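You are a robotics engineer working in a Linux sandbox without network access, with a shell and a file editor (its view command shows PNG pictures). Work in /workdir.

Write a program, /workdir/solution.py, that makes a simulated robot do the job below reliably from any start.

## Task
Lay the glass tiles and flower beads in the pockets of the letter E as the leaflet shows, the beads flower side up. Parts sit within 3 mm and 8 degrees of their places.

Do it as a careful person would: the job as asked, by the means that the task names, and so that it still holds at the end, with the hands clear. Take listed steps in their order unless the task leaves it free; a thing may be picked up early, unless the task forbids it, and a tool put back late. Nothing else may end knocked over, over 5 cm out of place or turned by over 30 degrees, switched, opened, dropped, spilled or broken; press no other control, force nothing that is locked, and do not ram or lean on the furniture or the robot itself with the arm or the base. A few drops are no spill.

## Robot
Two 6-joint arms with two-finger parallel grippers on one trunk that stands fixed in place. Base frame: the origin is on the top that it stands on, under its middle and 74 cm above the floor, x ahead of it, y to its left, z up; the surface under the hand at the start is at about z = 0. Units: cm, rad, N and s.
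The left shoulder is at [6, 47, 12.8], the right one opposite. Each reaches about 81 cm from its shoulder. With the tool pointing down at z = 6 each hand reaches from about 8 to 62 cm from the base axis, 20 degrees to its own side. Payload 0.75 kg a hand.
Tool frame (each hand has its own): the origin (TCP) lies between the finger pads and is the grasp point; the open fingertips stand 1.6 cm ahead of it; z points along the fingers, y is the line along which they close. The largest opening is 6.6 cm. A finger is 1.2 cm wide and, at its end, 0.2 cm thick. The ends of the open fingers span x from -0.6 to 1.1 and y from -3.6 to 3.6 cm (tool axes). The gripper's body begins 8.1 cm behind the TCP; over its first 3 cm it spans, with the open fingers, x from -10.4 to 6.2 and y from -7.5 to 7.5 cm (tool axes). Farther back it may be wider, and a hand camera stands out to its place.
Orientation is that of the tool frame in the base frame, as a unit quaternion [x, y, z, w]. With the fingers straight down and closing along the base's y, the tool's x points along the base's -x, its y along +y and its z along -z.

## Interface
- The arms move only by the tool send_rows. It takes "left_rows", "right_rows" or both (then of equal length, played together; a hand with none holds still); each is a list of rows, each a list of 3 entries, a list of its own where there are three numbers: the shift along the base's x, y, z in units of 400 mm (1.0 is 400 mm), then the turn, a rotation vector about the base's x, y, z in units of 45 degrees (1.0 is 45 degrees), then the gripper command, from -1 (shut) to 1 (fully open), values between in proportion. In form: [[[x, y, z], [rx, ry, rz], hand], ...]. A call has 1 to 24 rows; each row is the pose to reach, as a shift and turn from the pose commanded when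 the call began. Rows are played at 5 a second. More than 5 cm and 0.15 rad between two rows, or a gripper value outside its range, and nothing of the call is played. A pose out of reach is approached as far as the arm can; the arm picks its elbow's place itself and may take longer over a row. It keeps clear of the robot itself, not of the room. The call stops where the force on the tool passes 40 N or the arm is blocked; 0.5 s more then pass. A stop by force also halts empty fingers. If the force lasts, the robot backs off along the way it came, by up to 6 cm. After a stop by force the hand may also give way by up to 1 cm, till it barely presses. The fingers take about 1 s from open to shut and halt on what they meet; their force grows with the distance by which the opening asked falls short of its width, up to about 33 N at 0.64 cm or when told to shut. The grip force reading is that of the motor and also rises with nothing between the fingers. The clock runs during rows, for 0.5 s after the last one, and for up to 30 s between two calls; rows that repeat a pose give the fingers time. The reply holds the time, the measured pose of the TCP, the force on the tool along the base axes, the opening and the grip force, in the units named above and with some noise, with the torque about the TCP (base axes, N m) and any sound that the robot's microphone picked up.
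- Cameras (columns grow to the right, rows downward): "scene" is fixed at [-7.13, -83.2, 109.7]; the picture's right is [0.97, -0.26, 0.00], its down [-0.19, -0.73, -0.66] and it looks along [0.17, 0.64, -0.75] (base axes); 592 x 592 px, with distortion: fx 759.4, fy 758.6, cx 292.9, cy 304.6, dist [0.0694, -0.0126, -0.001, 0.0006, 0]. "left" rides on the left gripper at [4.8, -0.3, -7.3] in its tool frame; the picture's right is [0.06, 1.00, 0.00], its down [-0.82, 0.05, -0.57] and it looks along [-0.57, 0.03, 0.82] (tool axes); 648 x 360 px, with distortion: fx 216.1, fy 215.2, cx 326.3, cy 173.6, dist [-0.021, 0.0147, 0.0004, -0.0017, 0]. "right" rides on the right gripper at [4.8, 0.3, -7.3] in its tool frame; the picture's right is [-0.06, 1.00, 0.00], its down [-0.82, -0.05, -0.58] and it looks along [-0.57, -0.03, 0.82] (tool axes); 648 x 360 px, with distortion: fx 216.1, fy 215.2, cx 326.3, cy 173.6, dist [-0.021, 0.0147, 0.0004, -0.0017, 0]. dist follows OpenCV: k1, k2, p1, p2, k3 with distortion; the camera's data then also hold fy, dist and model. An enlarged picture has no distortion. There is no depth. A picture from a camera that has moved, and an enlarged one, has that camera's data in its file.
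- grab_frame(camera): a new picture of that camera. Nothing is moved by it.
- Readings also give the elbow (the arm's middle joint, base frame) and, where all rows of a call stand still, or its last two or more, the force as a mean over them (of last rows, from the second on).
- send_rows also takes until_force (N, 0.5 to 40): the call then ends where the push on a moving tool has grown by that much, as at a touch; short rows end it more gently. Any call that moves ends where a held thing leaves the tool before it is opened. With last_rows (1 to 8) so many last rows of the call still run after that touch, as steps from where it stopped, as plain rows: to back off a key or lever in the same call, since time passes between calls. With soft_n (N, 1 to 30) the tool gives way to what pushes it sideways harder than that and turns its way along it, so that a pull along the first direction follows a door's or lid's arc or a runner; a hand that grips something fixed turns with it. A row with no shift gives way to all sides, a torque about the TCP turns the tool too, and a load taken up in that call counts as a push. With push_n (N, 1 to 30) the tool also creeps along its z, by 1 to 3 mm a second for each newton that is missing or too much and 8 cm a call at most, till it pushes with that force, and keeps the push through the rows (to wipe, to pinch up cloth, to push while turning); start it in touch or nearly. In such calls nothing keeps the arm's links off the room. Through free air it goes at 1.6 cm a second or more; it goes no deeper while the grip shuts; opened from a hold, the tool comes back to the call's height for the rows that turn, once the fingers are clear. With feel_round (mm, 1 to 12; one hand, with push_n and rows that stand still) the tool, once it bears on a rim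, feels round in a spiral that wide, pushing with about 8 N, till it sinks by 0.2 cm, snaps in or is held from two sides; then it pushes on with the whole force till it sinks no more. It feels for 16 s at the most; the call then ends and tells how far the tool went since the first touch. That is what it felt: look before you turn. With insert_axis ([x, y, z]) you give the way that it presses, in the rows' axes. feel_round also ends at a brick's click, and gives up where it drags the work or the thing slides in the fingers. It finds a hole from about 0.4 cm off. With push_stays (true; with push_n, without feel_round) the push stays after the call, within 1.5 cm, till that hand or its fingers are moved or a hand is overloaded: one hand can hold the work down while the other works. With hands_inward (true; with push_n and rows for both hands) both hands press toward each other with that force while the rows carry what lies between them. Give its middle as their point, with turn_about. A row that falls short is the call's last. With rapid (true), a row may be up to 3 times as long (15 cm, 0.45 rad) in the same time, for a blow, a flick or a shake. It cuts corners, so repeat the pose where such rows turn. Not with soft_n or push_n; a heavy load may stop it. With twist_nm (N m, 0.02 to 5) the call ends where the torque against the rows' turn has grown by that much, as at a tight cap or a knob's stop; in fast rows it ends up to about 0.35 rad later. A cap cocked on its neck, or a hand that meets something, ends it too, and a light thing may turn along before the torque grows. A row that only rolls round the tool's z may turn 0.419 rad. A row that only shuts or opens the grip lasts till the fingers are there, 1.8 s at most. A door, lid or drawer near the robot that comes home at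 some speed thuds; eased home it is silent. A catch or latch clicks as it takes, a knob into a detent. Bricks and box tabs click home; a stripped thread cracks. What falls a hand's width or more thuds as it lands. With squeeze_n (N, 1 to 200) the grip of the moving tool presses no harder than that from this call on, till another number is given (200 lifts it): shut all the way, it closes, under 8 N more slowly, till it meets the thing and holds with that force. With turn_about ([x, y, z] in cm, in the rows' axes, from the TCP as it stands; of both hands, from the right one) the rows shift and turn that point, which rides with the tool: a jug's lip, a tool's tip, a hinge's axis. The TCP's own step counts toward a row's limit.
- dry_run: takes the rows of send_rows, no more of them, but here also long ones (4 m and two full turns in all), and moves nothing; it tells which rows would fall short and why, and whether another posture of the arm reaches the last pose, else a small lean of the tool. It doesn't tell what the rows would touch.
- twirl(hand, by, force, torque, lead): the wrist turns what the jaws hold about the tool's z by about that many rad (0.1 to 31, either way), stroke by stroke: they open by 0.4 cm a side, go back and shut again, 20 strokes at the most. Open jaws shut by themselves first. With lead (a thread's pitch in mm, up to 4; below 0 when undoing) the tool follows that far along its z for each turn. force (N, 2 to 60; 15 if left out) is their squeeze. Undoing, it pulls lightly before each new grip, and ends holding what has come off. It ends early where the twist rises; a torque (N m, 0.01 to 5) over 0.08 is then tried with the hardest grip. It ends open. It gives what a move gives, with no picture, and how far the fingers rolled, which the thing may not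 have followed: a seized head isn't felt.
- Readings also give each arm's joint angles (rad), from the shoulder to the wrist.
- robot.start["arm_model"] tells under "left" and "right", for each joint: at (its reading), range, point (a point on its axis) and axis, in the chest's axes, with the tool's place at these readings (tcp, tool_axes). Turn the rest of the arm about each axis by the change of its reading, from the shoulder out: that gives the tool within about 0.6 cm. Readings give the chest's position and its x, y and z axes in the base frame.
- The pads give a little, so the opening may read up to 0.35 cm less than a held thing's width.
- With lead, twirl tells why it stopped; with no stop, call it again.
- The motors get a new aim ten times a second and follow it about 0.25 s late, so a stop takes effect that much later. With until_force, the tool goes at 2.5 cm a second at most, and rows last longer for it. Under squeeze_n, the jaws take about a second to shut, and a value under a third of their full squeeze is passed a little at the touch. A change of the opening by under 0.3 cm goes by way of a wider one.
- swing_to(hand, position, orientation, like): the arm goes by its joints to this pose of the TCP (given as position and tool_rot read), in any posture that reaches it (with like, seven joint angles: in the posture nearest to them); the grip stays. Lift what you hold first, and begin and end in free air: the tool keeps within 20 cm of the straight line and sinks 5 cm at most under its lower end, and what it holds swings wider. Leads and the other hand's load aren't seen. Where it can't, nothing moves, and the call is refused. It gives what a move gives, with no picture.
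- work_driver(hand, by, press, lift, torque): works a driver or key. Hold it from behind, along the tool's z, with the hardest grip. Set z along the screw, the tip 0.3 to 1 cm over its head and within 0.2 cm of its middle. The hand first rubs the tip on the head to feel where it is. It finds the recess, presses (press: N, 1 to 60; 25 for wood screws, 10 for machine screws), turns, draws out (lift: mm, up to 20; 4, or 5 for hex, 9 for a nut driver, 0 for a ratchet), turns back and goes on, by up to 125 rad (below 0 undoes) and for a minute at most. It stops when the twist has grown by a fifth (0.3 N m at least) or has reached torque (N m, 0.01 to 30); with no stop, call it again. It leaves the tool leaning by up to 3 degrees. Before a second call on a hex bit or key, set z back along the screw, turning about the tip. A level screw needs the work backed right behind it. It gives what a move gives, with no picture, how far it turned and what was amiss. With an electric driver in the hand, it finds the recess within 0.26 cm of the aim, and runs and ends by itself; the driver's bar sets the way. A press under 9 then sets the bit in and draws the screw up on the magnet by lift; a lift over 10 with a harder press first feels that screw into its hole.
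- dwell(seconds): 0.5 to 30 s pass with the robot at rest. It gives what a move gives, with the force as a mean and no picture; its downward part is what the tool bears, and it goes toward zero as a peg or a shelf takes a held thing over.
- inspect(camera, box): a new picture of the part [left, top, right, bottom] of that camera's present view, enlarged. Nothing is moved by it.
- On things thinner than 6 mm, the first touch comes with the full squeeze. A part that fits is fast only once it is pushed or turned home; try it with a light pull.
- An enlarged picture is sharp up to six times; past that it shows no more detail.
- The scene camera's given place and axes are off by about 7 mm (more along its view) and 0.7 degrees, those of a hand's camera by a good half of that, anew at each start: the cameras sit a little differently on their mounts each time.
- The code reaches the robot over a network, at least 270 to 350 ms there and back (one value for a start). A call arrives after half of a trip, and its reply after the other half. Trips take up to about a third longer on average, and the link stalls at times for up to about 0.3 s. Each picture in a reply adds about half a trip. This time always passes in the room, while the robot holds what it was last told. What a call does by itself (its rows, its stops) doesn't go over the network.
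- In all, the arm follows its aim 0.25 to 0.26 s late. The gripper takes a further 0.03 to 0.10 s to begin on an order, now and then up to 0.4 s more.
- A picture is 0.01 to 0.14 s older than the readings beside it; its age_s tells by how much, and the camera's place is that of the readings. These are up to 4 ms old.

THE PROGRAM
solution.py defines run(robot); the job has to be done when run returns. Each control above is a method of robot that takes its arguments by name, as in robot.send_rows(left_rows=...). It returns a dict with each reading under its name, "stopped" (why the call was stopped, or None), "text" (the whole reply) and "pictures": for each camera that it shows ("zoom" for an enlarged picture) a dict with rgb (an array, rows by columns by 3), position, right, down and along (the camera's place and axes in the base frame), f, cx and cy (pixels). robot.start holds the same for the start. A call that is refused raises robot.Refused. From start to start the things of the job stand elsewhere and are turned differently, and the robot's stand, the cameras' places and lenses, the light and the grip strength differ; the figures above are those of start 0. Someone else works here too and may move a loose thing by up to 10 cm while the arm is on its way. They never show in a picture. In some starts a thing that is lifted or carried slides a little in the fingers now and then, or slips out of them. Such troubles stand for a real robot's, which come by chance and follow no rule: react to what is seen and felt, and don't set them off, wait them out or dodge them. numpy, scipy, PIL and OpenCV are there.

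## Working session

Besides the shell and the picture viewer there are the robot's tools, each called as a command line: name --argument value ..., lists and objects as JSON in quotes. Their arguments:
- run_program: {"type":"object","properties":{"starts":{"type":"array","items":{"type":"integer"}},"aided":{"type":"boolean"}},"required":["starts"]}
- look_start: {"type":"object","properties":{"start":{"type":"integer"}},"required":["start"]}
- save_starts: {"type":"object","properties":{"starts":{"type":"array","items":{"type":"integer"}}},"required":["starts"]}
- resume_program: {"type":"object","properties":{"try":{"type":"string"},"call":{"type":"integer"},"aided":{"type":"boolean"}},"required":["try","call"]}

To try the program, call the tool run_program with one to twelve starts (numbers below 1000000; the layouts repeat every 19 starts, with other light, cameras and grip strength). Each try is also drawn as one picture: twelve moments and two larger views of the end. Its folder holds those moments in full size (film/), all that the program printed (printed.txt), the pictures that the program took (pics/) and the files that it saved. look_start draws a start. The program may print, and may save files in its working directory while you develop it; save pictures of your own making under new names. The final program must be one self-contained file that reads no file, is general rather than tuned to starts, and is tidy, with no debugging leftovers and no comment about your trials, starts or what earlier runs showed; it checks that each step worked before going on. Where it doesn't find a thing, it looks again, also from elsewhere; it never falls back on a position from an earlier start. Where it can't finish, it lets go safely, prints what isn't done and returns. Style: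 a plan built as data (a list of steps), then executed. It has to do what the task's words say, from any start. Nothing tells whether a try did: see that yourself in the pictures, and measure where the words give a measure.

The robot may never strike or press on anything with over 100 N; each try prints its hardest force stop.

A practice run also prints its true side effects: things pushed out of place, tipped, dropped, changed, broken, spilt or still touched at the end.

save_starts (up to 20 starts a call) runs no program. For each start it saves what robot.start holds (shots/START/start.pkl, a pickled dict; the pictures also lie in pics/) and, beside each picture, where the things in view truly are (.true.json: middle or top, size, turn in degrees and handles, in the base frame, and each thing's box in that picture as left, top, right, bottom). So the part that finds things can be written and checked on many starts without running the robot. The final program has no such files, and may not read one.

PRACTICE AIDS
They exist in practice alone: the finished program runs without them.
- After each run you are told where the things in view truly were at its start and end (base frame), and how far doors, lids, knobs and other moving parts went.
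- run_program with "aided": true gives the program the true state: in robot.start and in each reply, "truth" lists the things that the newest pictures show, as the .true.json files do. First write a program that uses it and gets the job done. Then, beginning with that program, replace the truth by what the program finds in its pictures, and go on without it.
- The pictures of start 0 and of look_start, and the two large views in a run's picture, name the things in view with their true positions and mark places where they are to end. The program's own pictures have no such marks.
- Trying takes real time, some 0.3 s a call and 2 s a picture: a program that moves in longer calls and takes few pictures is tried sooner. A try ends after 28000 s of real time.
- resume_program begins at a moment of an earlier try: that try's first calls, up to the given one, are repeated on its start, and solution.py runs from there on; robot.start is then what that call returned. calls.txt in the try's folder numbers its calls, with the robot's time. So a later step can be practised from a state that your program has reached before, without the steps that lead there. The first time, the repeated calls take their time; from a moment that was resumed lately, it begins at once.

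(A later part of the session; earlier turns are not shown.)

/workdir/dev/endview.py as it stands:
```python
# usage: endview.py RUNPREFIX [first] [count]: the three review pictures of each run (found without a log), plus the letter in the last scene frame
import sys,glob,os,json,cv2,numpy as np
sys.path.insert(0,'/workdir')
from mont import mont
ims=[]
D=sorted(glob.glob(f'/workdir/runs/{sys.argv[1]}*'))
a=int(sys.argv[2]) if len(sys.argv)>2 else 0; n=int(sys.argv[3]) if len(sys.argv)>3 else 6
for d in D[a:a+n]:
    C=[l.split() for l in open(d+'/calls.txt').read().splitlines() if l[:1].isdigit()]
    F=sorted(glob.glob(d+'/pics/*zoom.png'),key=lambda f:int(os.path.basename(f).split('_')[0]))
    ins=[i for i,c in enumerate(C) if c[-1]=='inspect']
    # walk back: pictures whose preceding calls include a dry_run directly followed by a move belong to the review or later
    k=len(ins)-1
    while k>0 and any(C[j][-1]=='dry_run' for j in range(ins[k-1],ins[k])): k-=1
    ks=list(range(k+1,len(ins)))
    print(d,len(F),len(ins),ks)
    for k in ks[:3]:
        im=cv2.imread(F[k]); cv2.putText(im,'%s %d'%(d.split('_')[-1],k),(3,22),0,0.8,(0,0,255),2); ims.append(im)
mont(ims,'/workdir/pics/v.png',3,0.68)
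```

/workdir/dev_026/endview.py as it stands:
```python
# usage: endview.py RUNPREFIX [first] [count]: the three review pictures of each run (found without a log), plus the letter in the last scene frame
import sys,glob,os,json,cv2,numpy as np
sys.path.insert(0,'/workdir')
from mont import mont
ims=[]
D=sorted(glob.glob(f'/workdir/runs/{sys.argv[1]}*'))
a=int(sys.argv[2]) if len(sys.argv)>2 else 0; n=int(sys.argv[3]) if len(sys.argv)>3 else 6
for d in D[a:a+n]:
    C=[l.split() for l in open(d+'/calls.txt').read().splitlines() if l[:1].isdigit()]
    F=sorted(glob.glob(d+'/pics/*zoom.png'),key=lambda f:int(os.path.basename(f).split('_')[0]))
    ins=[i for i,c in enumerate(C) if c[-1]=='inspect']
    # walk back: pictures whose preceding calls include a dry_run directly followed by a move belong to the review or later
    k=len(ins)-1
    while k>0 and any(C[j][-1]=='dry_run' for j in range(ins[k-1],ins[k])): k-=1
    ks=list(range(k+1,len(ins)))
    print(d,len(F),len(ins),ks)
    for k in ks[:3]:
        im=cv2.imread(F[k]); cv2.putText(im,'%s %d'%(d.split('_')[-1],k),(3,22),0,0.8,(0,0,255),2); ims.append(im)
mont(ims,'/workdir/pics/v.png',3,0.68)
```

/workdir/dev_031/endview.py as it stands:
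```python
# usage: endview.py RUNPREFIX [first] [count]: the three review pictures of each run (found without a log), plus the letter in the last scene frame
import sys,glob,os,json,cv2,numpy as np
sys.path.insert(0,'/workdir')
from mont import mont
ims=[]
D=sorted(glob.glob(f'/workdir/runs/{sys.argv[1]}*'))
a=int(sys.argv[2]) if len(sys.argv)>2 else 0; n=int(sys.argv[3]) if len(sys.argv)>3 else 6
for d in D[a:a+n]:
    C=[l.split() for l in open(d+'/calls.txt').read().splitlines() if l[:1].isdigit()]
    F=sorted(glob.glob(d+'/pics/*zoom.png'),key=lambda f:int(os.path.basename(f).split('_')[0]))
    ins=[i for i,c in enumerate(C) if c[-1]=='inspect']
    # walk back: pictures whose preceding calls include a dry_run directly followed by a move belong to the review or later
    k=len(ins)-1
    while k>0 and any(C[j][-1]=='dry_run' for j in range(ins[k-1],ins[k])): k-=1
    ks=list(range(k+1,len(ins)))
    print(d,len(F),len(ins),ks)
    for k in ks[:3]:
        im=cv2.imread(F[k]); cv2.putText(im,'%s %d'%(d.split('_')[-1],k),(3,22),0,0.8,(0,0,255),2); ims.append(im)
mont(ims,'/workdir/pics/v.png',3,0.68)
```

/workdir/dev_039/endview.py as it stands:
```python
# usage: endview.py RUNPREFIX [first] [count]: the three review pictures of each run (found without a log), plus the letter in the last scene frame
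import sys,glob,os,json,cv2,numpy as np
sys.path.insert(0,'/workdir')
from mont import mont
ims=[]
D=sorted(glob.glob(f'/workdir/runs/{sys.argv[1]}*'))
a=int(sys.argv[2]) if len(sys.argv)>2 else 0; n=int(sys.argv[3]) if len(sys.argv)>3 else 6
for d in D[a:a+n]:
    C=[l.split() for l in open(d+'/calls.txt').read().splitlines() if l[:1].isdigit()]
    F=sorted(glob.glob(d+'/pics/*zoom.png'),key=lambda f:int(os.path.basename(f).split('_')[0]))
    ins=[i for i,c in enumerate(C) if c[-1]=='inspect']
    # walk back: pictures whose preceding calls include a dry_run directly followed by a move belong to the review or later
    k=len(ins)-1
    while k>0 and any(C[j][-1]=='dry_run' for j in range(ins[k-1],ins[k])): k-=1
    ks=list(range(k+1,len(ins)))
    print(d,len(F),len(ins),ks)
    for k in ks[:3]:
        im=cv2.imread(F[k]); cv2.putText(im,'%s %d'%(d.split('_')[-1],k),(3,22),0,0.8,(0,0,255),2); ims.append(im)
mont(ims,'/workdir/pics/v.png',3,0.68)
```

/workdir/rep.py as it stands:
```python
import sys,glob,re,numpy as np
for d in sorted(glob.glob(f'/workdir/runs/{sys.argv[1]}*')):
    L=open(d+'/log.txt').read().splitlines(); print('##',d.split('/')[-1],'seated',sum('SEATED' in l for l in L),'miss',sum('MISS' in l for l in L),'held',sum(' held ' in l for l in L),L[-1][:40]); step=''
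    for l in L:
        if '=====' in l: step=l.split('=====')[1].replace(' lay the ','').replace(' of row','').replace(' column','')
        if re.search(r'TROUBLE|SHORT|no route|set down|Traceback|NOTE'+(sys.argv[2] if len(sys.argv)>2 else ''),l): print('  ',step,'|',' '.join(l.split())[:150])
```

run_program --starts '[400009,500044,500082,500101,500050,500030,500033,500016,500003,500007,500010,500017]'

```text
start 400009: the program ran to its end; ended at 919 s after 680 calls; force stops 0; side effects: none; picture: runs/042_start400009/film.png
truly, at the start (base frame, cm): pocketed ee letter middle [40.6, 0.4, 1.3], turned -81.0 degrees; glass tile middle [23.3, -1.8, 0.6], turned -124.0 degrees; glass tile middle [9.3, 8.6, 0.6], turned 140.0 degrees; flower bead middle [17.7, -1.6, 0.6], turned 78.0 degrees; glass tile middle [30.3, 36.0, 0.6], turned 47.0 degrees; glass tile middle [19.6, 21.7, 0.6], turned -19.0 degrees; flower bead middle [47.5, 27.1, 0.6], turned 114.0 degrees; glass tile middle [15.9, 31.3, 0.6], turned -146.0 degrees; glass tile middle [43.6, -36.7, 0.6], turned 75.0 degrees; flower bead middle [32.0, -12.9, 1.0], turned 147.0 degrees; glass tile middle [46.5, -19.6, 0.6], turned 1.0 degrees; glass tile middle [36.9, -13.4, 1.0], turned -9.0 degrees; glass tile middle [18.6, -17.6, 0.6], turned 115.0 degrees; glass tile middle [16.0, -30.4, 0.6], turned -77.0 degrees; glass tile middle [11.0, -26.2, 0.6], turned -42.0 degrees; flower bead middle [31.4, -31.0, 0.6], turned -95.0 degrees
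truly, at the end (base frame, cm): pocketed ee letter middle [41.1, 0.3, 1.3], turned -82.0 degrees; glass tile middle [49.3, 6.0, 2.7], turned -172.0 degrees; glass tile middle [49.8, 3.0, 2.7], turned -172.0 degrees; glass tile middle [31.6, 3.5, 2.7], turned -172.0 degrees; flower bead middle [50.6, -3.0, 2.7], turned 53.0 degrees; glass tile middle [46.5, 5.5, 2.7], turned 98.0 degrees; glass tile middle [43.4, 5.2, 2.7], turned 8.0 degrees; flower bead middle [40.5, 4.6, 2.7], turned 143.0 degrees; glass tile middle [34.6, 3.9, 2.7], turned -82.0 degrees; glass tile middle [32.4, -2.4, 2.7], turned -172.0 degrees; flower bead middle [41.7, -4.3, 2.7], turned -173.0 degrees; glass tile middle [37.6, 4.3, 2.7], turned 98.0 degrees; glass tile middle [40.9, 1.8, 2.7], turned 8.0 degrees; glass tile middle [50.3, 0.0, 2.7], turned 8.0 degrees; glass tile middle [32.0, 0.5, 2.7], turned -172.0 degrees; glass tile middle [41.3, -1.3, 2.7], turned -82.0 degrees

start 500044: the program ran to its end; ended at 792 s after 625 calls; force stops 0; side effects: none; picture: runs/042_start500044/film.png
truly, at the start (base frame, cm): pocketed ee letter middle [40.6, 0.4, 1.3], turned -81.0 degrees; glass tile middle [23.3, -1.8, 0.6], turned -124.0 degrees; glass tile middle [9.3, 8.6, 0.6], turned 140.0 degrees; glass tile middle [50.1, -14.5, 0.6], turned 130.0 degrees; flower bead middle [17.7, -1.6, 0.6], turned 78.0 degrees; glass tile middle [30.3, 36.0, 0.6], turned 47.0 degrees; glass tile middle [19.6, 21.7, 0.6], turned -19.0 degrees; flower bead middle [47.5, 27.1, 0.6], turned 114.0 degrees; glass tile middle [15.9, 31.3, 0.6], turned -146.0 degrees; glass tile middle [43.6, -36.7, 0.6], turned 75.0 degrees; flower bead middle [32.0, -12.9, 1.0], turned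 147.0 degrees; glass tile middle [46.5, -19.6, 0.6], turned 1.0 degrees; glass tile middle [36.9, -13.4, 1.0], turned -9.0 degrees; glass tile middle [18.6, -17.6, 0.6], turned 115.0 degrees; glass tile middle [16.0, -30.4, 0.6], turned -77.0 degrees; glass tile middle [11.0, -26.2, 0.6], turned -42.0 degrees
truly, at the end (base frame, cm): pocketed ee letter middle [41.2, 0.1, 1.3], turned -80.0 degrees; glass tile middle [49.3, 6.1, 2.7], turned -170.0 degrees; glass tile middle [49.8, 3.1, 2.7], turned -170.0 degrees; glass tile middle [32.6, -2.9, 2.7], turned 99.0 degrees; flower bead middle [50.8, -2.9, 2.7], turned 55.0 degrees; glass tile middle [46.4, 5.4, 2.7], turned 100.0 degrees; glass tile middle [43.3, 5.1, 2.7], turned 10.0 degrees; flower bead middle [40.4, 4.5, 2.7], turned 145.0 degrees; glass tile middle [34.5, 3.5, 2.7], turned -80.0 degrees; glass tile middle [41.4, -1.4, 2.7], turned 100.0 degrees; flower bead middle [41.9, -4.4, 2.7], turned -169.0 degrees; glass tile middle [37.4, 3.9, 2.7], turned 100.0 degrees; glass tile middle [41.0, 1.6, 2.7], turned 9.0 degrees; glass tile middle [50.4, 0.1, 2.7], turned 101.0 degrees; glass tile middle [32.2, 0.1, 2.7], turned -170.0 degrees; glass tile middle [31.6, 3.0, 2.7], turned -81.0 degrees

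start 500082: the program ran to its end; ended at 735 s after 577 calls; force stops 0; side effects: none; picture: runs/042_start500082/film.png
truly, at the start (base frame, cm): pocketed ee letter middle [40.6, 0.4, 1.3], turned -81.0 degrees; glass tile middle [23.3, -1.8, 0.6], turned -124.0 degrees; glass tile middle [9.3, 8.6, 0.6], turned 140.0 degrees; glass tile middle [50.1, -14.5, 0.6], turned 130.0 degrees; flower bead middle [17.7, -1.6, 0.6], turned 78.0 degrees; glass tile middle [30.3, 36.0, 0.6], turned 47.0 degrees; glass tile middle [19.6, 21.7, 0.6], turned -19.0 degrees; flower bead middle [47.5, 27.1, 0.6], turned 114.0 degrees; glass tile middle [15.9, 31.3, 0.6], turned -146.0 degrees; glass tile middle [43.6, -36.7, 0.6], turned 75.0 degrees; flower bead middle [32.0, -12.9, 1.0], turned 147.0 degrees; glass tile middle [46.5, -19.6, 0.6], turned 1.0 degrees; glass tile middle [36.9, -13.4, 1.0], turned -9.0 degrees; glass tile middle [18.6, -17.6, 0.6], turned 115.0 degrees; glass tile middle [16.0, -30.4, 0.6], turned -77.0 degrees; glass tile middle [11.0, -26.2, 0.6], turned -42.0 degrees
truly, at the end (base frame, cm): pocketed ee letter middle [40.7, 0.6, 1.3], turned -80.0 degrees; glass tile middle [48.7, 6.6, 2.7], turned -170.0 degrees; glass tile middle [31.5, 0.6, 2.7], turned 99.0 degrees; glass tile middle [41.0, -0.9, 2.7], turned 100.0 degrees; flower bead middle [50.3, -2.3, 2.7], turned 55.0 degrees; glass tile middle [45.8, 6.1, 2.7], turned 100.0 degrees; glass tile middle [49.3, 3.6, 2.7], turned 9.0 degrees; flower bead middle [40.0, 5.0, 2.7], turned 145.0 degrees; glass tile middle [34.0, 4.0, 2.7], turned -80.0 degrees; glass tile middle [32.0, -2.5, 2.7], turned -170.0 degrees; flower bead middle [41.5, -3.8, 2.7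], turned -170.0 degrees; glass tile middle [42.9, 5.5, 2.7], turned 10.0 degrees; glass tile middle [40.4, 2.1, 2.7], turned 10.0 degrees; glass tile middle [49.8, 0.7, 2.7], turned 100.0 degrees; glass tile middle [36.9, 4.5, 2.7], turned -170.0 degrees; glass tile middle [31.0, 3.5, 2.7], turned 10.0 degrees

start 500101: the program ran to its end; ended at 736 s after 569 calls; force stops 0; side effects: none; picture: runs/042_start500101/film.png
truly, at the start (base frame, cm): pocketed ee letter middle [40.6, 0.4, 1.3], turned -81.0 degrees; glass tile middle [23.3, -1.8, 0.6], turned -124.0 degrees; glass tile middle [9.3, 8.6, 0.6], turned 140.0 degrees; glass tile middle [50.1, -14.5, 0.6], turned 130.0 degrees; flower bead middle [17.7, -1.6, 0.6], turned 78.0 degrees; glass tile middle [30.3, 36.0, 0.6], turned 47.0 degrees; glass tile middle [19.6, 21.7, 0.6], turned -19.0 degrees; flower bead middle [47.5, 27.1, 0.6], turned 114.0 degrees; glass tile middle [15.9, 31.3, 0.6], turned -146.0 degrees; glass tile middle [43.6, -36.7, 0.6], turned 75.0 degrees; flower bead middle [32.0, -12.9, 1.0], turned 147.0 degrees; glass tile middle [46.5, -19.6, 0.6], turned 1.0 degrees; glass tile middle [36.9, -13.4, 1.0], turned -9.0 degrees; glass tile middle [18.6, -17.6, 0.6], turned 115.0 degrees; glass tile middle [16.0, -30.4, 0.6], turned -77.0 degrees; glass tile middle [11.0, -26.2, 0.6], turned -42.0 degrees
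truly, at the end (base frame, cm): pocketed ee letter middle [41.1, 0.5, 1.3], turned -82.0 degrees; glass tile middle [49.3, 6.2, 2.7], turned -173.0 degrees; glass tile middle [49.7, 3.2, 2.7], turned -173.0 degrees; glass tile middle [41.3, -0.9, 2.7], turned 98.0 degrees; flower bead middle [50.6, -2.8, 2.7], turned 53.0 degrees; glass tile middle [46.4, 5.8, 2.7], turned 97.0 degrees; glass tile middle [43.4, 5.4, 2.7], turned -82.0 degrees; flower bead middle [40.4, 5.0, 2.7], turned 143.0 degrees; glass tile middle [34.4, 4.2, 2.7], turned -82.0 degrees; glass tile middle [31.5, 3.7, 2.7], turned -173.0 degrees; flower bead middle [41.6, -4.0, 2.7], turned -172.0 degrees; glass tile middle [37.4, 4.5, 2.7], turned 98.0 degrees; glass tile middle [40.8, 1.9, 2.7], turned 8.0 degrees; glass tile middle [50.1, 0.3, 2.7], turned 98.0 degrees; glass tile middle [32.0, 0.9, 2.7], turned -172.0 degrees; glass tile middle [32.3, -2.1, 2.7], turned 8.0 degrees

start 500050: the program ran to its end; ended at 702 s after 573 calls; force stops 0; side effects: none; picture: runs/042_start500050/film.png
truly, at the start (base frame, cm): pocketed ee letter middle [33.0, 11.3, 1.3], turned -85.0 degrees; glass tile middle [32.5, 33.7, 1.0], turned 175.0 degrees; glass tile middle [21.2, 42.6, 0.6], turned 101.0 degrees; glass tile middle [35.1, 23.2, 1.0], turned -127.0 degrees; flower bead middle [32.2, 44.0, 0.6], turned 21.0 degrees; glass tile middle [20.3, 26.4, 1.0], turned -164.0 degrees; glass tile middle [14.3, 30.9, 0.6], turned -35.0 degrees; flower bead middle [43.0, 34.2, 0.6], turned -21.0 degrees; glass tile middle [43.6, 43.3, 0.6], turned 85.0 degrees; glass tile middle [26.1, -26.4, 0.6], turned -83.0 degrees; flower bead middle [45.3, -22.9, 0.6],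 turned 111.0 degrees; glass tile middle [42.7, -9.9, 0.6], turned -170.0 degrees; glass tile middle [32.8, -4.7, 1.0], turned -151.0 degrees; glass tile middle [6.1, -19.2, 0.6], turned -108.0 degrees; glass tile middle [10.1, -8.7, 0.6], turned -77.0 degrees; glass tile middle [26.3, -21.2, 0.6], turned 1.0 degrees
truly, at the end (base frame, cm): pocketed ee letter middle [33.2, 11.1, 1.3], turned -85.0 degrees; glass tile middle [24.4, 8.8, 2.7], turned 95.0 degrees; glass tile middle [29.8, 15.4, 2.7], turned 5.0 degrees; glass tile middle [41.7, 16.4, 2.7], turned -175.0 degrees; flower bead middle [42.5, 7.4, 2.7], turned -39.0 degrees; glass tile middle [38.8, 16.1, 2.7], turned -85.0 degrees; glass tile middle [24.0, 11.9, 2.7], turned -86.0 degrees; flower bead middle [32.7, 15.6, 2.7], turned 140.0 degrees; glass tile middle [26.8, 15.1, 2.7], turned 4.0 degrees; glass tile middle [33.3, 9.7, 2.7], turned 5.0 degrees; flower bead middle [33.5, 6.6, 2.7], turned -175.0 degrees; glass tile middle [35.7, 15.9, 2.7], turned -175.0 degrees; glass tile middle [33.0, 12.7, 2.7], turned -176.0 degrees; glass tile middle [42.2, 10.4, 2.7], turned -85.0 degrees; glass tile middle [42.0, 13.4, 2.7], turned -86.0 degrees; glass tile middle [23.8, 14.8, 2.7], turned 5.0 degrees

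start 500030: the program ran to its end; ended at 662 s after 521 calls; force stops 0; side effects: none; picture: runs/042_start500030/film.png
truly, at the start (base frame, cm): pocketed ee letter middle [36.6, 6.4, 1.3], turned -91.0 degrees; glass tile middle [40.1, 18.0, 1.0], turned 159.0 degrees; glass tile middle [48.5, 20.3, 0.6], turned -47.0 degrees; glass tile middle [49.6, 25.2, 0.6], turned -50.0 degrees; flower bead middle [19.3, 32.1, 0.6], turned -28.0 degrees; glass tile middle [15.5, 19.4, 0.6], turned 67.0 degrees; glass tile middle [21.2, 9.2, 0.6], turned 25.0 degrees; flower bead middle [36.3, 39.4, 0.6], turned -53.0 degrees; glass tile middle [38.9, 29.3, 1.0], turned -106.0 degrees; glass tile middle [21.8, -19.8, 0.6], turned -25.0 degrees; flower bead middle [19.8, 2.0, 0.6], turned 146.0 degrees; glass tile middle [43.7, -3.4, 0.6], turned -84.0 degrees; glass tile middle [28.4, -29.1, 0.6], turned 97.0 degrees; glass tile middle [10.2, -10.3, 0.6], turned -45.0 degrees; glass tile middle [26.7, -8.1, 1.0], turned -111.0 degrees; flower bead middle [29.0, -17.8, 1.0], turned -51.0 degrees
truly, at the end (base frame, cm): pocketed ee letter middle [36.6, 7.2, 1.3], turned -89.0 degrees; glass tile middle [27.5, 11.7, 2.7], turned 91.0 degrees; glass tile middle [33.5, 11.8, 2.7], turned 1.0 degrees; glass tile middle [36.6, 5.8, 2.7], turned 1.0 degrees; flower bead middle [45.6, 2.9, 2.7], turned 1.0 degrees; glass tile middle [42.5, 11.9, 2.7], turned -179.0 degrees; glass tile middle [39.5, 11.8, 2.7], turned 0.0 degrees; flower bead middle [36.6, 2.8, 2.7], turned -134.0 degrees; glass tile middle [30.6, 11.6, 2.7], turned -89.0 degrees; glass tile middle [27.6, 5.6, 2.7], turned 91.0 degrees; flower bead middle [36.5, 11.8, 2.7],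 turned -134.0 degrees; glass tile middle [45.7, 8.9, 2.7], turned -90.0 degrees; glass tile middle [36.6, 8.8, 2.7], turned -179.0 degrees; glass tile middle [45.5, 11.9, 2.7], turned 1.0 degrees; glass tile middle [27.7, 8.7, 2.7], turned 1.0 degrees; glass tile middle [45.6, 5.9, 2.7], turned 0.0 degrees

start 500033: the program ran to its end; ended at 696 s after 547 calls; force stops 0; side effects: none; picture: runs/042_start500033/film.png
truly, at the start (base frame, cm): pocketed ee letter middle [34.0, 11.2, 1.3], turned 96.0 degrees; glass tile middle [25.5, 24.6, 1.0], turned -178.0 degrees; glass tile middle [47.4, 24.7, 0.6], turned -11.0 degrees; glass tile middle [28.1, 37.4, 1.0], turned -13.0 degrees; flower bead middle [37.0, 24.4, 1.0], turned 137.0 degrees; glass tile middle [40.0, 46.2, 0.6], turned -179.0 degrees; glass tile middle [47.1, 41.4, 0.6], turned -3.0 degrees; flower bead middle [34.2, 35.2, 1.0], turned -150.0 degrees; glass tile middle [31.1, 48.3, 0.6], turned -101.0 degrees; glass tile middle [34.6, -21.4, 0.6], turned -68.0 degrees; flower bead middle [45.8, -18.8, 0.6], turned 93.0 degrees; glass tile middle [46.6, 0.4, 0.6], turned -44.0 degrees; glass tile middle [32.6, 0.8, 0.6], turned -87.0 degrees; glass tile middle [57.1, -12.9, 0.6], turned -108.0 degrees; glass tile middle [17.3, 13.9, 0.6], turned 143.0 degrees; glass tile middle [40.3, -13.4, 1.0], turned 167.0 degrees
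truly, at the end (base frame, cm): pocketed ee letter middle [34.8, 11.6, 1.3], turned 93.0 degrees; glass tile middle [43.7, 13.5, 2.7], turned -177.0 degrees; glass tile middle [32.0, 6.9, 2.7], turned 3.0 degrees; glass tile middle [44.0, 7.6, 2.7], turned -87.0 degrees; flower bead middle [43.5, 16.6, 2.7], turned 92.0 degrees; glass tile middle [41.0, 7.4, 2.7], turned -177.0 degrees; glass tile middle [38.0, 7.3, 2.7], turned 3.0 degrees; flower bead middle [34.6, 16.0, 2.7], turned 137.0 degrees; glass tile middle [34.9, 10.0, 2.7], turned -177.0 degrees; glass tile middle [26.0, 6.6, 2.7], turned -87.0 degrees; flower bead middle [35.0, 7.0, 2.7], turned 47.0 degrees; glass tile middle [25.8, 9.6, 2.7], turned 3.0 degrees; glass tile middle [29.0, 6.8, 2.7], turned 3.0 degrees; glass tile middle [25.7, 12.6, 2.7], turned -87.0 degrees; glass tile middle [43.8, 10.6, 2.7], turned 93.0 degrees; glass tile middle [34.7, 13.1, 2.7], turned -177.0 degrees

start 500016: the program ran to its end; ended at 769 s after 600 calls; force stops 0; side effects: none; picture: runs/042_start500016/film.png
truly, at the start (base frame, cm): pocketed ee letter middle [35.7, 0.7, 1.3], turned -87.0 degrees; glass tile middle [11.0, 5.2, 0.6], turned 80.0 degrees; glass tile middle [16.0, 27.9, 0.6], turned 100.0 degrees; glass tile middle [27.8, 19.0, 1.0], turned 73.0 degrees; flower bead middle [30.8, 14.1, 1.0], turned 144.0 degrees; glass tile middle [44.4, 20.2, 0.6], turned -23.0 degrees; glass tile middle [13.7, 15.7, 0.6], turned 84.0 degrees; flower bead middle [36.0, 34.6, 0.6], turned 7.0 degrees; glass tile middle [46.1, 34.0, 0.6], turned -145.0 degrees; glass tile middle [40.9, -18.8, 1.0], turned 174.0 degrees; flower bead middle [21.1, -7.2, 0.6], turned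 165.0 degrees; glass tile middle [25.0, -32.9, 0.6], turned 52.0 degrees; glass tile middle [10.8, -14.6, 0.6], turned 65.0 degrees; glass tile middle [28.3, -16.2, 1.0], turned 133.0 degrees; glass tile middle [50.9, -17.6, 0.6], turned -1.0 degrees; glass tile middle [19.8, -19.8, 0.6], turned 77.0 degrees
truly, at the end (base frame, cm): pocketed ee letter middle [36.1, 0.9, 1.3], turned -86.0 degrees; glass tile middle [27.3, -1.2, 2.7], turned 94.0 degrees; glass tile middle [38.8, 5.6, 2.7], turned 94.0 degrees; glass tile middle [26.9, 4.8, 2.7], turned 4.0 degrees; flower bead middle [27.5, -4.2, 2.7], turned 94.0 degrees; glass tile middle [41.8, 5.8, 2.7], turned 4.0 degrees; glass tile middle [44.9, 3.1, 2.7], turned 94.0 degrees; flower bead middle [35.7, 5.4, 2.7], turned 49.0 degrees; glass tile middle [29.9, 5.0, 2.7], turned 5.0 degrees; glass tile middle [45.2, 0.1, 2.7], turned -85.0 degrees; flower bead middle [36.5, -3.6, 2.7], turned -175.0 degrees; glass tile middle [27.1, 1.7, 2.7], turned 94.0 degrees; glass tile middle [36.0, 2.4, 2.7], turned 94.0 degrees; glass tile middle [44.8, 6.0, 2.7], turned -176.0 degrees; glass tile middle [32.8, 5.1, 2.7], turned 94.0 degrees; glass tile middle [36.2, -0.6, 2.7], turned 94.0 degrees

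start 500003: the program ran to its end; ended at 713 s after 547 calls; force stops 0; side effects: none; picture: runs/042_start500003/film.png
truly, at the start (base frame, cm): pocketed ee letter middle [38.2, 11.2, 1.3], turned -90.0 degrees; glass tile middle [51.1, 31.4, 0.6], turned -147.0 degrees; glass tile middle [35.4, 49.2, 0.6], turned 130.0 degrees; glass tile middle [39.3, -4.5, 1.0], turned 64.0 degrees; flower bead middle [26.4, 27.4, 1.0], turned 66.0 degrees; glass tile middle [18.6, 40.2, 0.6], turned 106.0 degrees; glass tile middle [42.7, 36.5, 1.0], turned -5.0 degrees; flower bead middle [18.6, 29.9, 0.6], turned -31.0 degrees; glass tile middle [52.0, 1.1, 0.6], turned 113.0 degrees; glass tile middle [17.7, -6.1, 0.6], turned -151.0 degrees; flower bead middle [12.4, -9.9, 0.6], turned -7.0 degrees; glass tile middle [12.3, 12.5, 0.6], turned -21.0 degrees; glass tile middle [28.1, -5.3, 1.0], turned 60.0 degrees; glass tile middle [25.5, -25.3, 0.6], turned 22.0 degrees; glass tile middle [33.7, -3.1, 1.0], turned -83.0 degrees; glass tile middle [35.1, -23.5, 0.6], turned -56.0 degrees
truly, at the end (base frame, cm): pocketed ee letter middle [38.5, 11.1, 1.3], turned -88.0 degrees; glass tile middle [29.5, 9.4, 2.7], turned 2.0 degrees; glass tile middle [35.4, 15.4, 2.7], turned 2.0 degrees; glass tile middle [47.3, 15.8, 2.7], turned 92.0 degrees; flower bead middle [47.5, 6.8, 2.7], turned 2.0 degrees; glass tile middle [32.4, 15.3, 2.7], turned 91.0 degrees; glass tile middle [29.4, 12.4, 2.7], turned -89.0 degrees; flower bead middle [38.3, 15.5, 2.7], turned 46.0 degrees; glass tile middle [44.4, 15.7, 2.7], turned -179.0 degrees; glass tile middle [47.4, 9.8, 2.7], turned -89.0 degrees; flower bead middle [38.5, 6.6, 2.7], turned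 1.0 degrees; glass tile middle [47.3, 12.8, 2.7], turned 2.0 degrees; glass tile middle [38.5, 12.5, 2.7], turned 1.0 degrees; glass tile middle [38.6, 9.6, 2.7], turned -88.0 degrees; glass tile middle [41.3, 15.7, 2.7], turned 2.0 degrees; glass tile middle [29.4, 15.2, 2.7], turned -178.0 degrees

start 500007: the program ran to its end; ended at 724 s after 566 calls; force stops 0; side effects: none; picture: runs/042_start500007/film.png
truly, at the start (base frame, cm): pocketed ee letter middle [37.6, 8.7, 1.3], turned 91.0 degrees; glass tile middle [32.4, 46.9, 0.6], turned 52.0 degrees; glass tile middle [50.2, 29.2, 0.6], turned 23.0 degrees; glass tile middle [12.7, 34.9, 0.6], turned -74.0 degrees; flower bead middle [7.4, 25.9, 0.6], turned -66.0 degrees; glass tile middle [52.1, 42.8, 0.6], turned -57.0 degrees; glass tile middle [12.5, 15.7, 0.6], turned 109.0 degrees; flower bead middle [48.3, 38.1, 0.6], turned 93.0 degrees; glass tile middle [49.0, 19.9, 0.6], turned -161.0 degrees; glass tile middle [9.8, -11.2, 0.6], turned 103.0 degrees; flower bead middle [22.3, -24.3, 0.6], turned -74.0 degrees; glass tile middle [13.2, 5.2, 0.6], turned -30.0 degrees; glass tile middle [8.1, -0.5, 0.6], turned -65.0 degrees; glass tile middle [32.9, -10.0, 1.0], turned 115.0 degrees; glass tile middle [21.7, 8.7, 0.6], turned 129.0 degrees; glass tile middle [54.2, -10.3, 0.6], turned 85.0 degrees
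truly, at the end (base frame, cm): pocketed ee letter middle [38.7, 8.6, 1.3], turned 89.0 degrees; glass tile middle [38.7, 10.1, 2.7], turned -1.0 degrees; glass tile middle [47.7, 7.1, 2.7], turned -91.0 degrees; glass tile middle [29.8, 10.2, 2.7], turned -91.0 degrees; flower bead middle [47.7, 12.9, 2.7], turned -98.0 degrees; glass tile middle [44.7, 4.0, 2.7], turned 0.0 degrees; glass tile middle [41.6, 4.1, 2.7], turned 179.0 degrees; flower bead middle [38.8, 13.1, 2.7], turned 89.0 degrees; glass tile middle [38.7, 7.1, 2.7], turned 180.0 degrees; glass tile middle [47.7, 4.1, 2.7], turned 90.0 degrees; flower bead middle [38.6, 4.1, 2.7], turned -136.0 degrees; glass tile middle [29.7, 7.2, 2.7], turned -91.0 degrees; glass tile middle [32.6, 4.2, 2.7], turned -91.0 degrees; glass tile middle [29.6, 4.2, 2.7], turned 180.0 degrees; glass tile middle [35.7, 4.1, 2.7], turned 89.0 degrees; glass tile middle [47.7, 10.0, 2.7], turned 179.0 degrees

start 500010: the program ran to its end; ended at 678 s after 543 calls; force stops 0; side effects: none; picture: runs/042_start500010/film.png
truly, at the start (base frame, cm): pocketed ee letter middle [24.6, -10.4, 1.3], turned -90.0 degrees; glass tile middle [9.3, -4.6, 0.6], turned 37.0 degrees; glass tile middle [33.0, 8.4, 1.0], turned 145.0 degrees; glass tile middle [22.0, 26.1, 0.6], turned -146.0 degrees; flower bead middle [36.8, 14.5, 1.0], turned -112.0 degrees; glass tile middle [40.4, 4.1, 0.6], turned 106.0 degrees; glass tile middle [29.0, 25.0, 0.6], turned -87.0 degrees; flower bead middle [14.6, 1.8, 0.6], turned -57.0 degrees; glass tile middle [13.5, 17.2, 0.6], turned 94.0 degrees; glass tile middle [15.2, -36.0, 0.6], turned -39.0 degrees; flower bead middle [40.6, -38.0, 0.6], turned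 172.0 degrees; glass tile middle [48.1, -32.8, 0.6], turned 49.0 degrees; glass tile middle [22.6, -44.9, 0.6], turned 34.0 degrees; glass tile middle [5.2, -17.5, 0.6], turned -120.0 degrees; glass tile middle [27.4, -28.8, 1.0], turned 153.0 degrees; flower bead middle [41.3, -18.9, 0.6], turned 129.0 degrees
truly, at the end (base frame, cm): pocketed ee letter middle [24.9, -9.4, 1.3], turned -90.0 degrees; glass tile middle [33.9, -11.0, 2.7], turned 90.0 degrees; glass tile middle [21.9, -4.9, 2.7], turned 90.0 degrees; glass tile middle [15.9, -4.8, 2.7], turned -180.0 degrees; flower bead middle [15.9, -13.8, 2.7], turned -135.0 degrees; glass tile middle [25.0, -8.0, 2.7], turned -1.0 degrees; glass tile middle [15.9, -7.9, 2.7], turned 180.0 degrees; flower bead middle [24.9, -14.0, 2.7], turned -46.0 degrees; glass tile middle [18.9, -4.9, 2.7], turned -180.0 degrees; glass tile middle [24.9, -10.9, 2.7], turned 0.0 degrees; flower bead middle [24.9, -5.0, 2.7], turned 179.0 degrees; glass tile middle [34.0, -8.0, 2.7], turned 0.0 degrees; glass tile middle [30.9, -5.0, 2.7], turned 89.0 degrees; glass tile middle [33.9, -5.1, 2.7], turned 90.0 degrees; glass tile middle [27.9, -5.0, 2.7], turned -90.0 degrees; glass tile middle [15.9, -11.0, 2.7], turned 180.0 degrees

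start 500017: the program ran to its end; ended at 694 s after 565 calls; force stops 0; side effects: none; picture: runs/042_start500017/film.png
truly, at the start (base frame, cm): pocketed ee letter middle [25.0, 10.0, 1.3], turned -90.0 degrees; glass tile middle [18.8, 44.7, 0.6], turned 9.0 degrees; glass tile middle [37.3, 46.1, 0.6], turned 2.0 degrees; glass tile middle [23.9, 43.2, 0.6], turned 54.0 degrees; flower bead middle [10.5, 11.3, 0.6], turned -84.0 degrees; glass tile middle [3.0, 14.4, 0.6], turned 138.0 degrees; glass tile middle [41.2, 23.4, 0.6], turned -163.0 degrees; flower bead middle [29.5, 28.4, 1.0], turned 68.0 degrees; glass tile middle [40.7, -1.5, 0.6], turned -65.0 degrees; glass tile middle [26.7, -10.3, 1.0], turned -168.0 degrees; flower bead middle [6.0, -8.0, 0.6], turned 107.0 degrees; glass tile middle [22.3, -8.5, 1.0], turned -178.0 degrees; glass tile middle [36.0, -6.5, 0.6], turned -24.0 degrees; glass tile middle [19.6, 24.4, 1.0], turned -136.0 degrees; glass tile middle [40.5, 14.7, 0.6], turned 169.0 degrees; glass tile middle [41.6, -17.5, 0.6], turned -149.0 degrees
truly, at the end (base frame, cm): pocketed ee letter middle [24.8, 9.8, 1.3], turned -90.0 degrees; glass tile middle [15.8, 8.3, 2.7], turned -89.0 degrees; glass tile middle [27.8, 14.4, 2.7], turned -90.0 degrees; glass tile middle [33.9, 8.3, 2.7], turned 0.0 degrees; flower bead middle [15.9, 5.3, 2.7], turned -90.0 degrees; glass tile middle [18.8, 14.4, 2.7], turned -179.0 degrees; glass tile middle [21.7, 14.3, 2.7], turned -90.0 degrees; flower bead middle [24.9, 5.4, 2.7], turned 0.0 degrees; glass tile middle [30.8, 14.4, 2.7], turned 0.0 degrees; glass tile middle [24.8, 8.3, 2.7], turned 180.0 degrees; flower bead middle [24.8, 14.4, 2.7],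 turned -180.0 degrees; glass tile middle [15.8, 11.4, 2.7], turned -180.0 degrees; glass tile middle [24.8, 11.3, 2.7], turned 0.0 degrees; glass tile middle [33.8, 14.4, 2.7], turned -90.0 degrees; glass tile middle [33.8, 11.4, 2.7], turned -179.0 degrees; glass tile middle [15.9, 14.3, 2.7], turned -90.0 degrees
```

```bash
cd /workdir; python3 rep.py 042 | grep -v "no route\|NOTE search\|unconfirmed" | cut -c1-170 | head -100; cat runs/042*/printed.txt; python3 dev/t_ins.py 042 2>/dev/null | tail -24;  python3 dev/endview.py 042 0 6 >/dev/null; cp pics/v.png pics/v1.png; python3 dev/endview.py 042 6 6 > /dev/null; grep -c "no route" runs/04[012]*/log.txt | awk -F: '{print $1, $2}' | sed 's/runs.//; s/.log.txt//' | paste -sd' '
```

```text
## 042_start400009 seated 33 miss 91 held 22  919.3 p226 cpu 59.37
   green tile 1, 3 | 142.8 p29 NOTE poor hold
   green tile 1, 3 | 142.8 p29 set down [13. 15. 0.] [62.95 1.46 1.22 0.28 0.75] 0.24
   green tile 1, 3 | 149.4 p31 NOTE poor hold
   green tile 1, 3 | 185.8 p35 NOTE poor hold
   green tile 1, 3 | 185.8 p35 set down [13. 3. 0.] [44.55 -1.43 1.18 -1.55 0.75] 0.22
   green tile 1, 3 | 192.5 p37 NOTE poor hold
   green tile 1, 3 | 220.0 p41 TROUBLE the part does not go into its pocket
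   green tile 1, 3 | 223.5 p41 set down [10. 24. 0.] [23.24 -1.4 0.63 -0. 0.37] 0.00
   green tile 1, 3 | 253.0 p46 TROUBLE the part does not go into its pocket
   green tile 1, 3 | 256.6 p46 set down [10. 24. 0.] [23.31 -1.4 0.75 0. 0.37] 0.00
## 042_start500003 seated 35 miss 83 held 16  712.6 p189 cpu 47.85
   green tile 1, 1 | 83.7 p13 TROUBLE the part is not where it was
   green tile 1, 3 | 142.5 p28 NOTE second descent
## 042_start500007 seated 34 miss 73 held 21  723.9 p193 cpu 51.33
   green tile 7, 3 | 273.4 p66 set down [13. -6. 0.] [41.66 1.4 0.79 0.19 0.38] 0.00
## 042_start500010 seated 36 miss 89 held 17  677.9 p192 cpu 49.49
## 042_start500016 seated 35 miss 92 held 25  768.4 p211 cpu 52.06
   green tile 1, 1 | 86.0 p13 TROUBLE the part is not where it was
   green tile 1, 1 | 109.3 p19 NOTE poor hold
   green tile 1, 1 | 109.3 p19 set down [19. 3. 0.] [46. -1.27 1.22 1.32 0.75] 0.26
   green tile 1, 1 | 116.4 p21 NOTE poor hold
## 042_start500017 seated 35 miss 79 held 16  693.4 p198 cpu 50.93
## 042_start500030 seated 34 miss 78 held 17  662.2 p179 cpu 46.06
## 042_start500033 seated 35 miss 85 held 19  695.9 p193 cpu 49.60
   green tile 4, 3 | 171.0 p40 NOTE poor hold
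   green tile 4, 3 | 171.0 p40 set down [13. 9. 0.] [56.92 1.45 1.39 0.25 0.75] 0.26
   green tile 4, 3 | 176.7 p42 NOTE poor hold
   green tile 4, 3 | 176.7 p42 TROUBLE the part has swung in the fingers
   green tile 4, 3 | 176.7 p42 set down [13. 9. 0.] [57.14 1.45 1.85 0.25 0.75] 0.51
   green tile 4, 3 | 182.7 p44 NOTE poor hold
## 042_start500044 seated 36 miss 90 held 17  792.0 p216 cpu 53.61
## 042_start500050 seated 34 miss 91 held 20  702.3 p207 cpu 50.20
   green tile 1, 3 | 126.5 p25 TROUBLE the part is not where it was
   green tile 1, 3 | 145.7 p29 NOTE second descent
## 042_start500082 seated 33 miss 96 held 16  735.2 p205 cpu 48.24
## 042_start500101 seated 34 miss 94 held 17  735.6 p203 cpu 48.99
54 58 pos 1 mean 1.0 >=10: 0 >=15: 0 max 1
58 62 neg 1 mean 6.0 >=10: 0 >=15: 0 max 6
58 62 pos<.45 31 mean 6.5 >=10: 1 >=15: 1 max 15
62 80 neg 2 mean 8.0 >=10: 1 >=15: 0 max 10
62 80 pos<.45 12 mean 6.3 >=10: 1 >=15: 0 max 11
62 80 pos 4 mean 7.2 >=10: 1 >=15: 0 max 10
042_start500101 p169 60.08 0.2 0.76 15 
first lowerings 209 0.8995215311004785
yaw 0 0.5 200 0.91
yaw 0.5 1 9 0.78
yaw 1 1.5 0 nan
yaw 1.5 2 0 nan
yaw 2 3 0 nan
off 0 0.3 34 0.91
off 0.3 0.6 61 0.92
off 0.6 0.8 52 0.90
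off 0.8 1.1 61 0.89
off 1.1 3 1 0.00
out 0 48 55 0.91 lift 8 [6.56 6.69 7.41 7.46 7.83] [1.26 1.83]
out 48 54 57 0.91 lift 15 [5.07 6.21 7.34 8.32 9.38] [0.88 1.94]
out 54 58 40 0.97 lift 19 [4.74 5.11 5.88 7.45 9.86] [1.39 1.9 ]
out 58 62 36 0.78 lift 28 [ 4.88  5.2   6.22  8.16 11.  ] [1.41 2.39]
out 62 80 21 0.90 lift 27 [4.51 5.04 5.92 8.5  9.99] [1.44 2.66]
heights of failed lowerings [7 5 1 2 0 1 0 1 1 3]
040_start400000 0 040_start400001 0 040_start400002 0 040_start400003 0 040_start400004 0 040_start400005 8 040_start400006 0 040_start400007 0 040_start400008 0 040_start400009 0 040_start400010 0 040_start400011 0 041_start400009 1 041_start500006 0 041_start500009 0 041_start500011 0 041_start500012 0 041_start500013 0 041_start500014 0 041_start500015 0 041_start500025 0 041_start500031 0 041_start500044 1 041_start500063 0 042_start400009 0 042_start500003 0 042_start500007 0 042_start500010 0 042_start500016 0 042_start500017 0 042_start500030 0 042_start500033 0 042_start500044 0 042_start500050 0 042_start500082 0 042_start500101 0
```

```bash
cd /workdir && ls && ls runs | tail -15 && wc -l dev/p*.py
```

```text
a1.py
a2.py
a3.py
a4.py
a5.py
build.py
dev
dev_011
dev_014
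dev_019
dev_020
dev_023
dev_026
dev_031
dev_039
drift.py
final_candidate.py
m1.py
mont.py
pics
push.py
rep.py
runs
shots
solution.py
start0
swings.py
041_start500031
041_start500044
041_start500063
042_start400009
042_start500003
042_start500007
042_start500010
042_start500016
042_start500017
042_start500030
042_start500033
042_start500044
042_start500050
042_start500082
042_start500101
    15 dev/p0_head.py
    76 dev/p1_geom.py
   147 dev/p2_vision.py
   128 dev/p3_models.py
   314 dev/p3b_parts.py
   252 dev/p4_arm.py
   266 dev/p5_table.py
   696 dev/p6_job.py
    45 dev/p9_dev.py
    37 dev/probe_fr.py
    24 dev/probe_grip.py
    13 dev/probe_mount.py
    25 dev/probe_sh.py
    34 dev/probe_sh2.py
  2072 total
```

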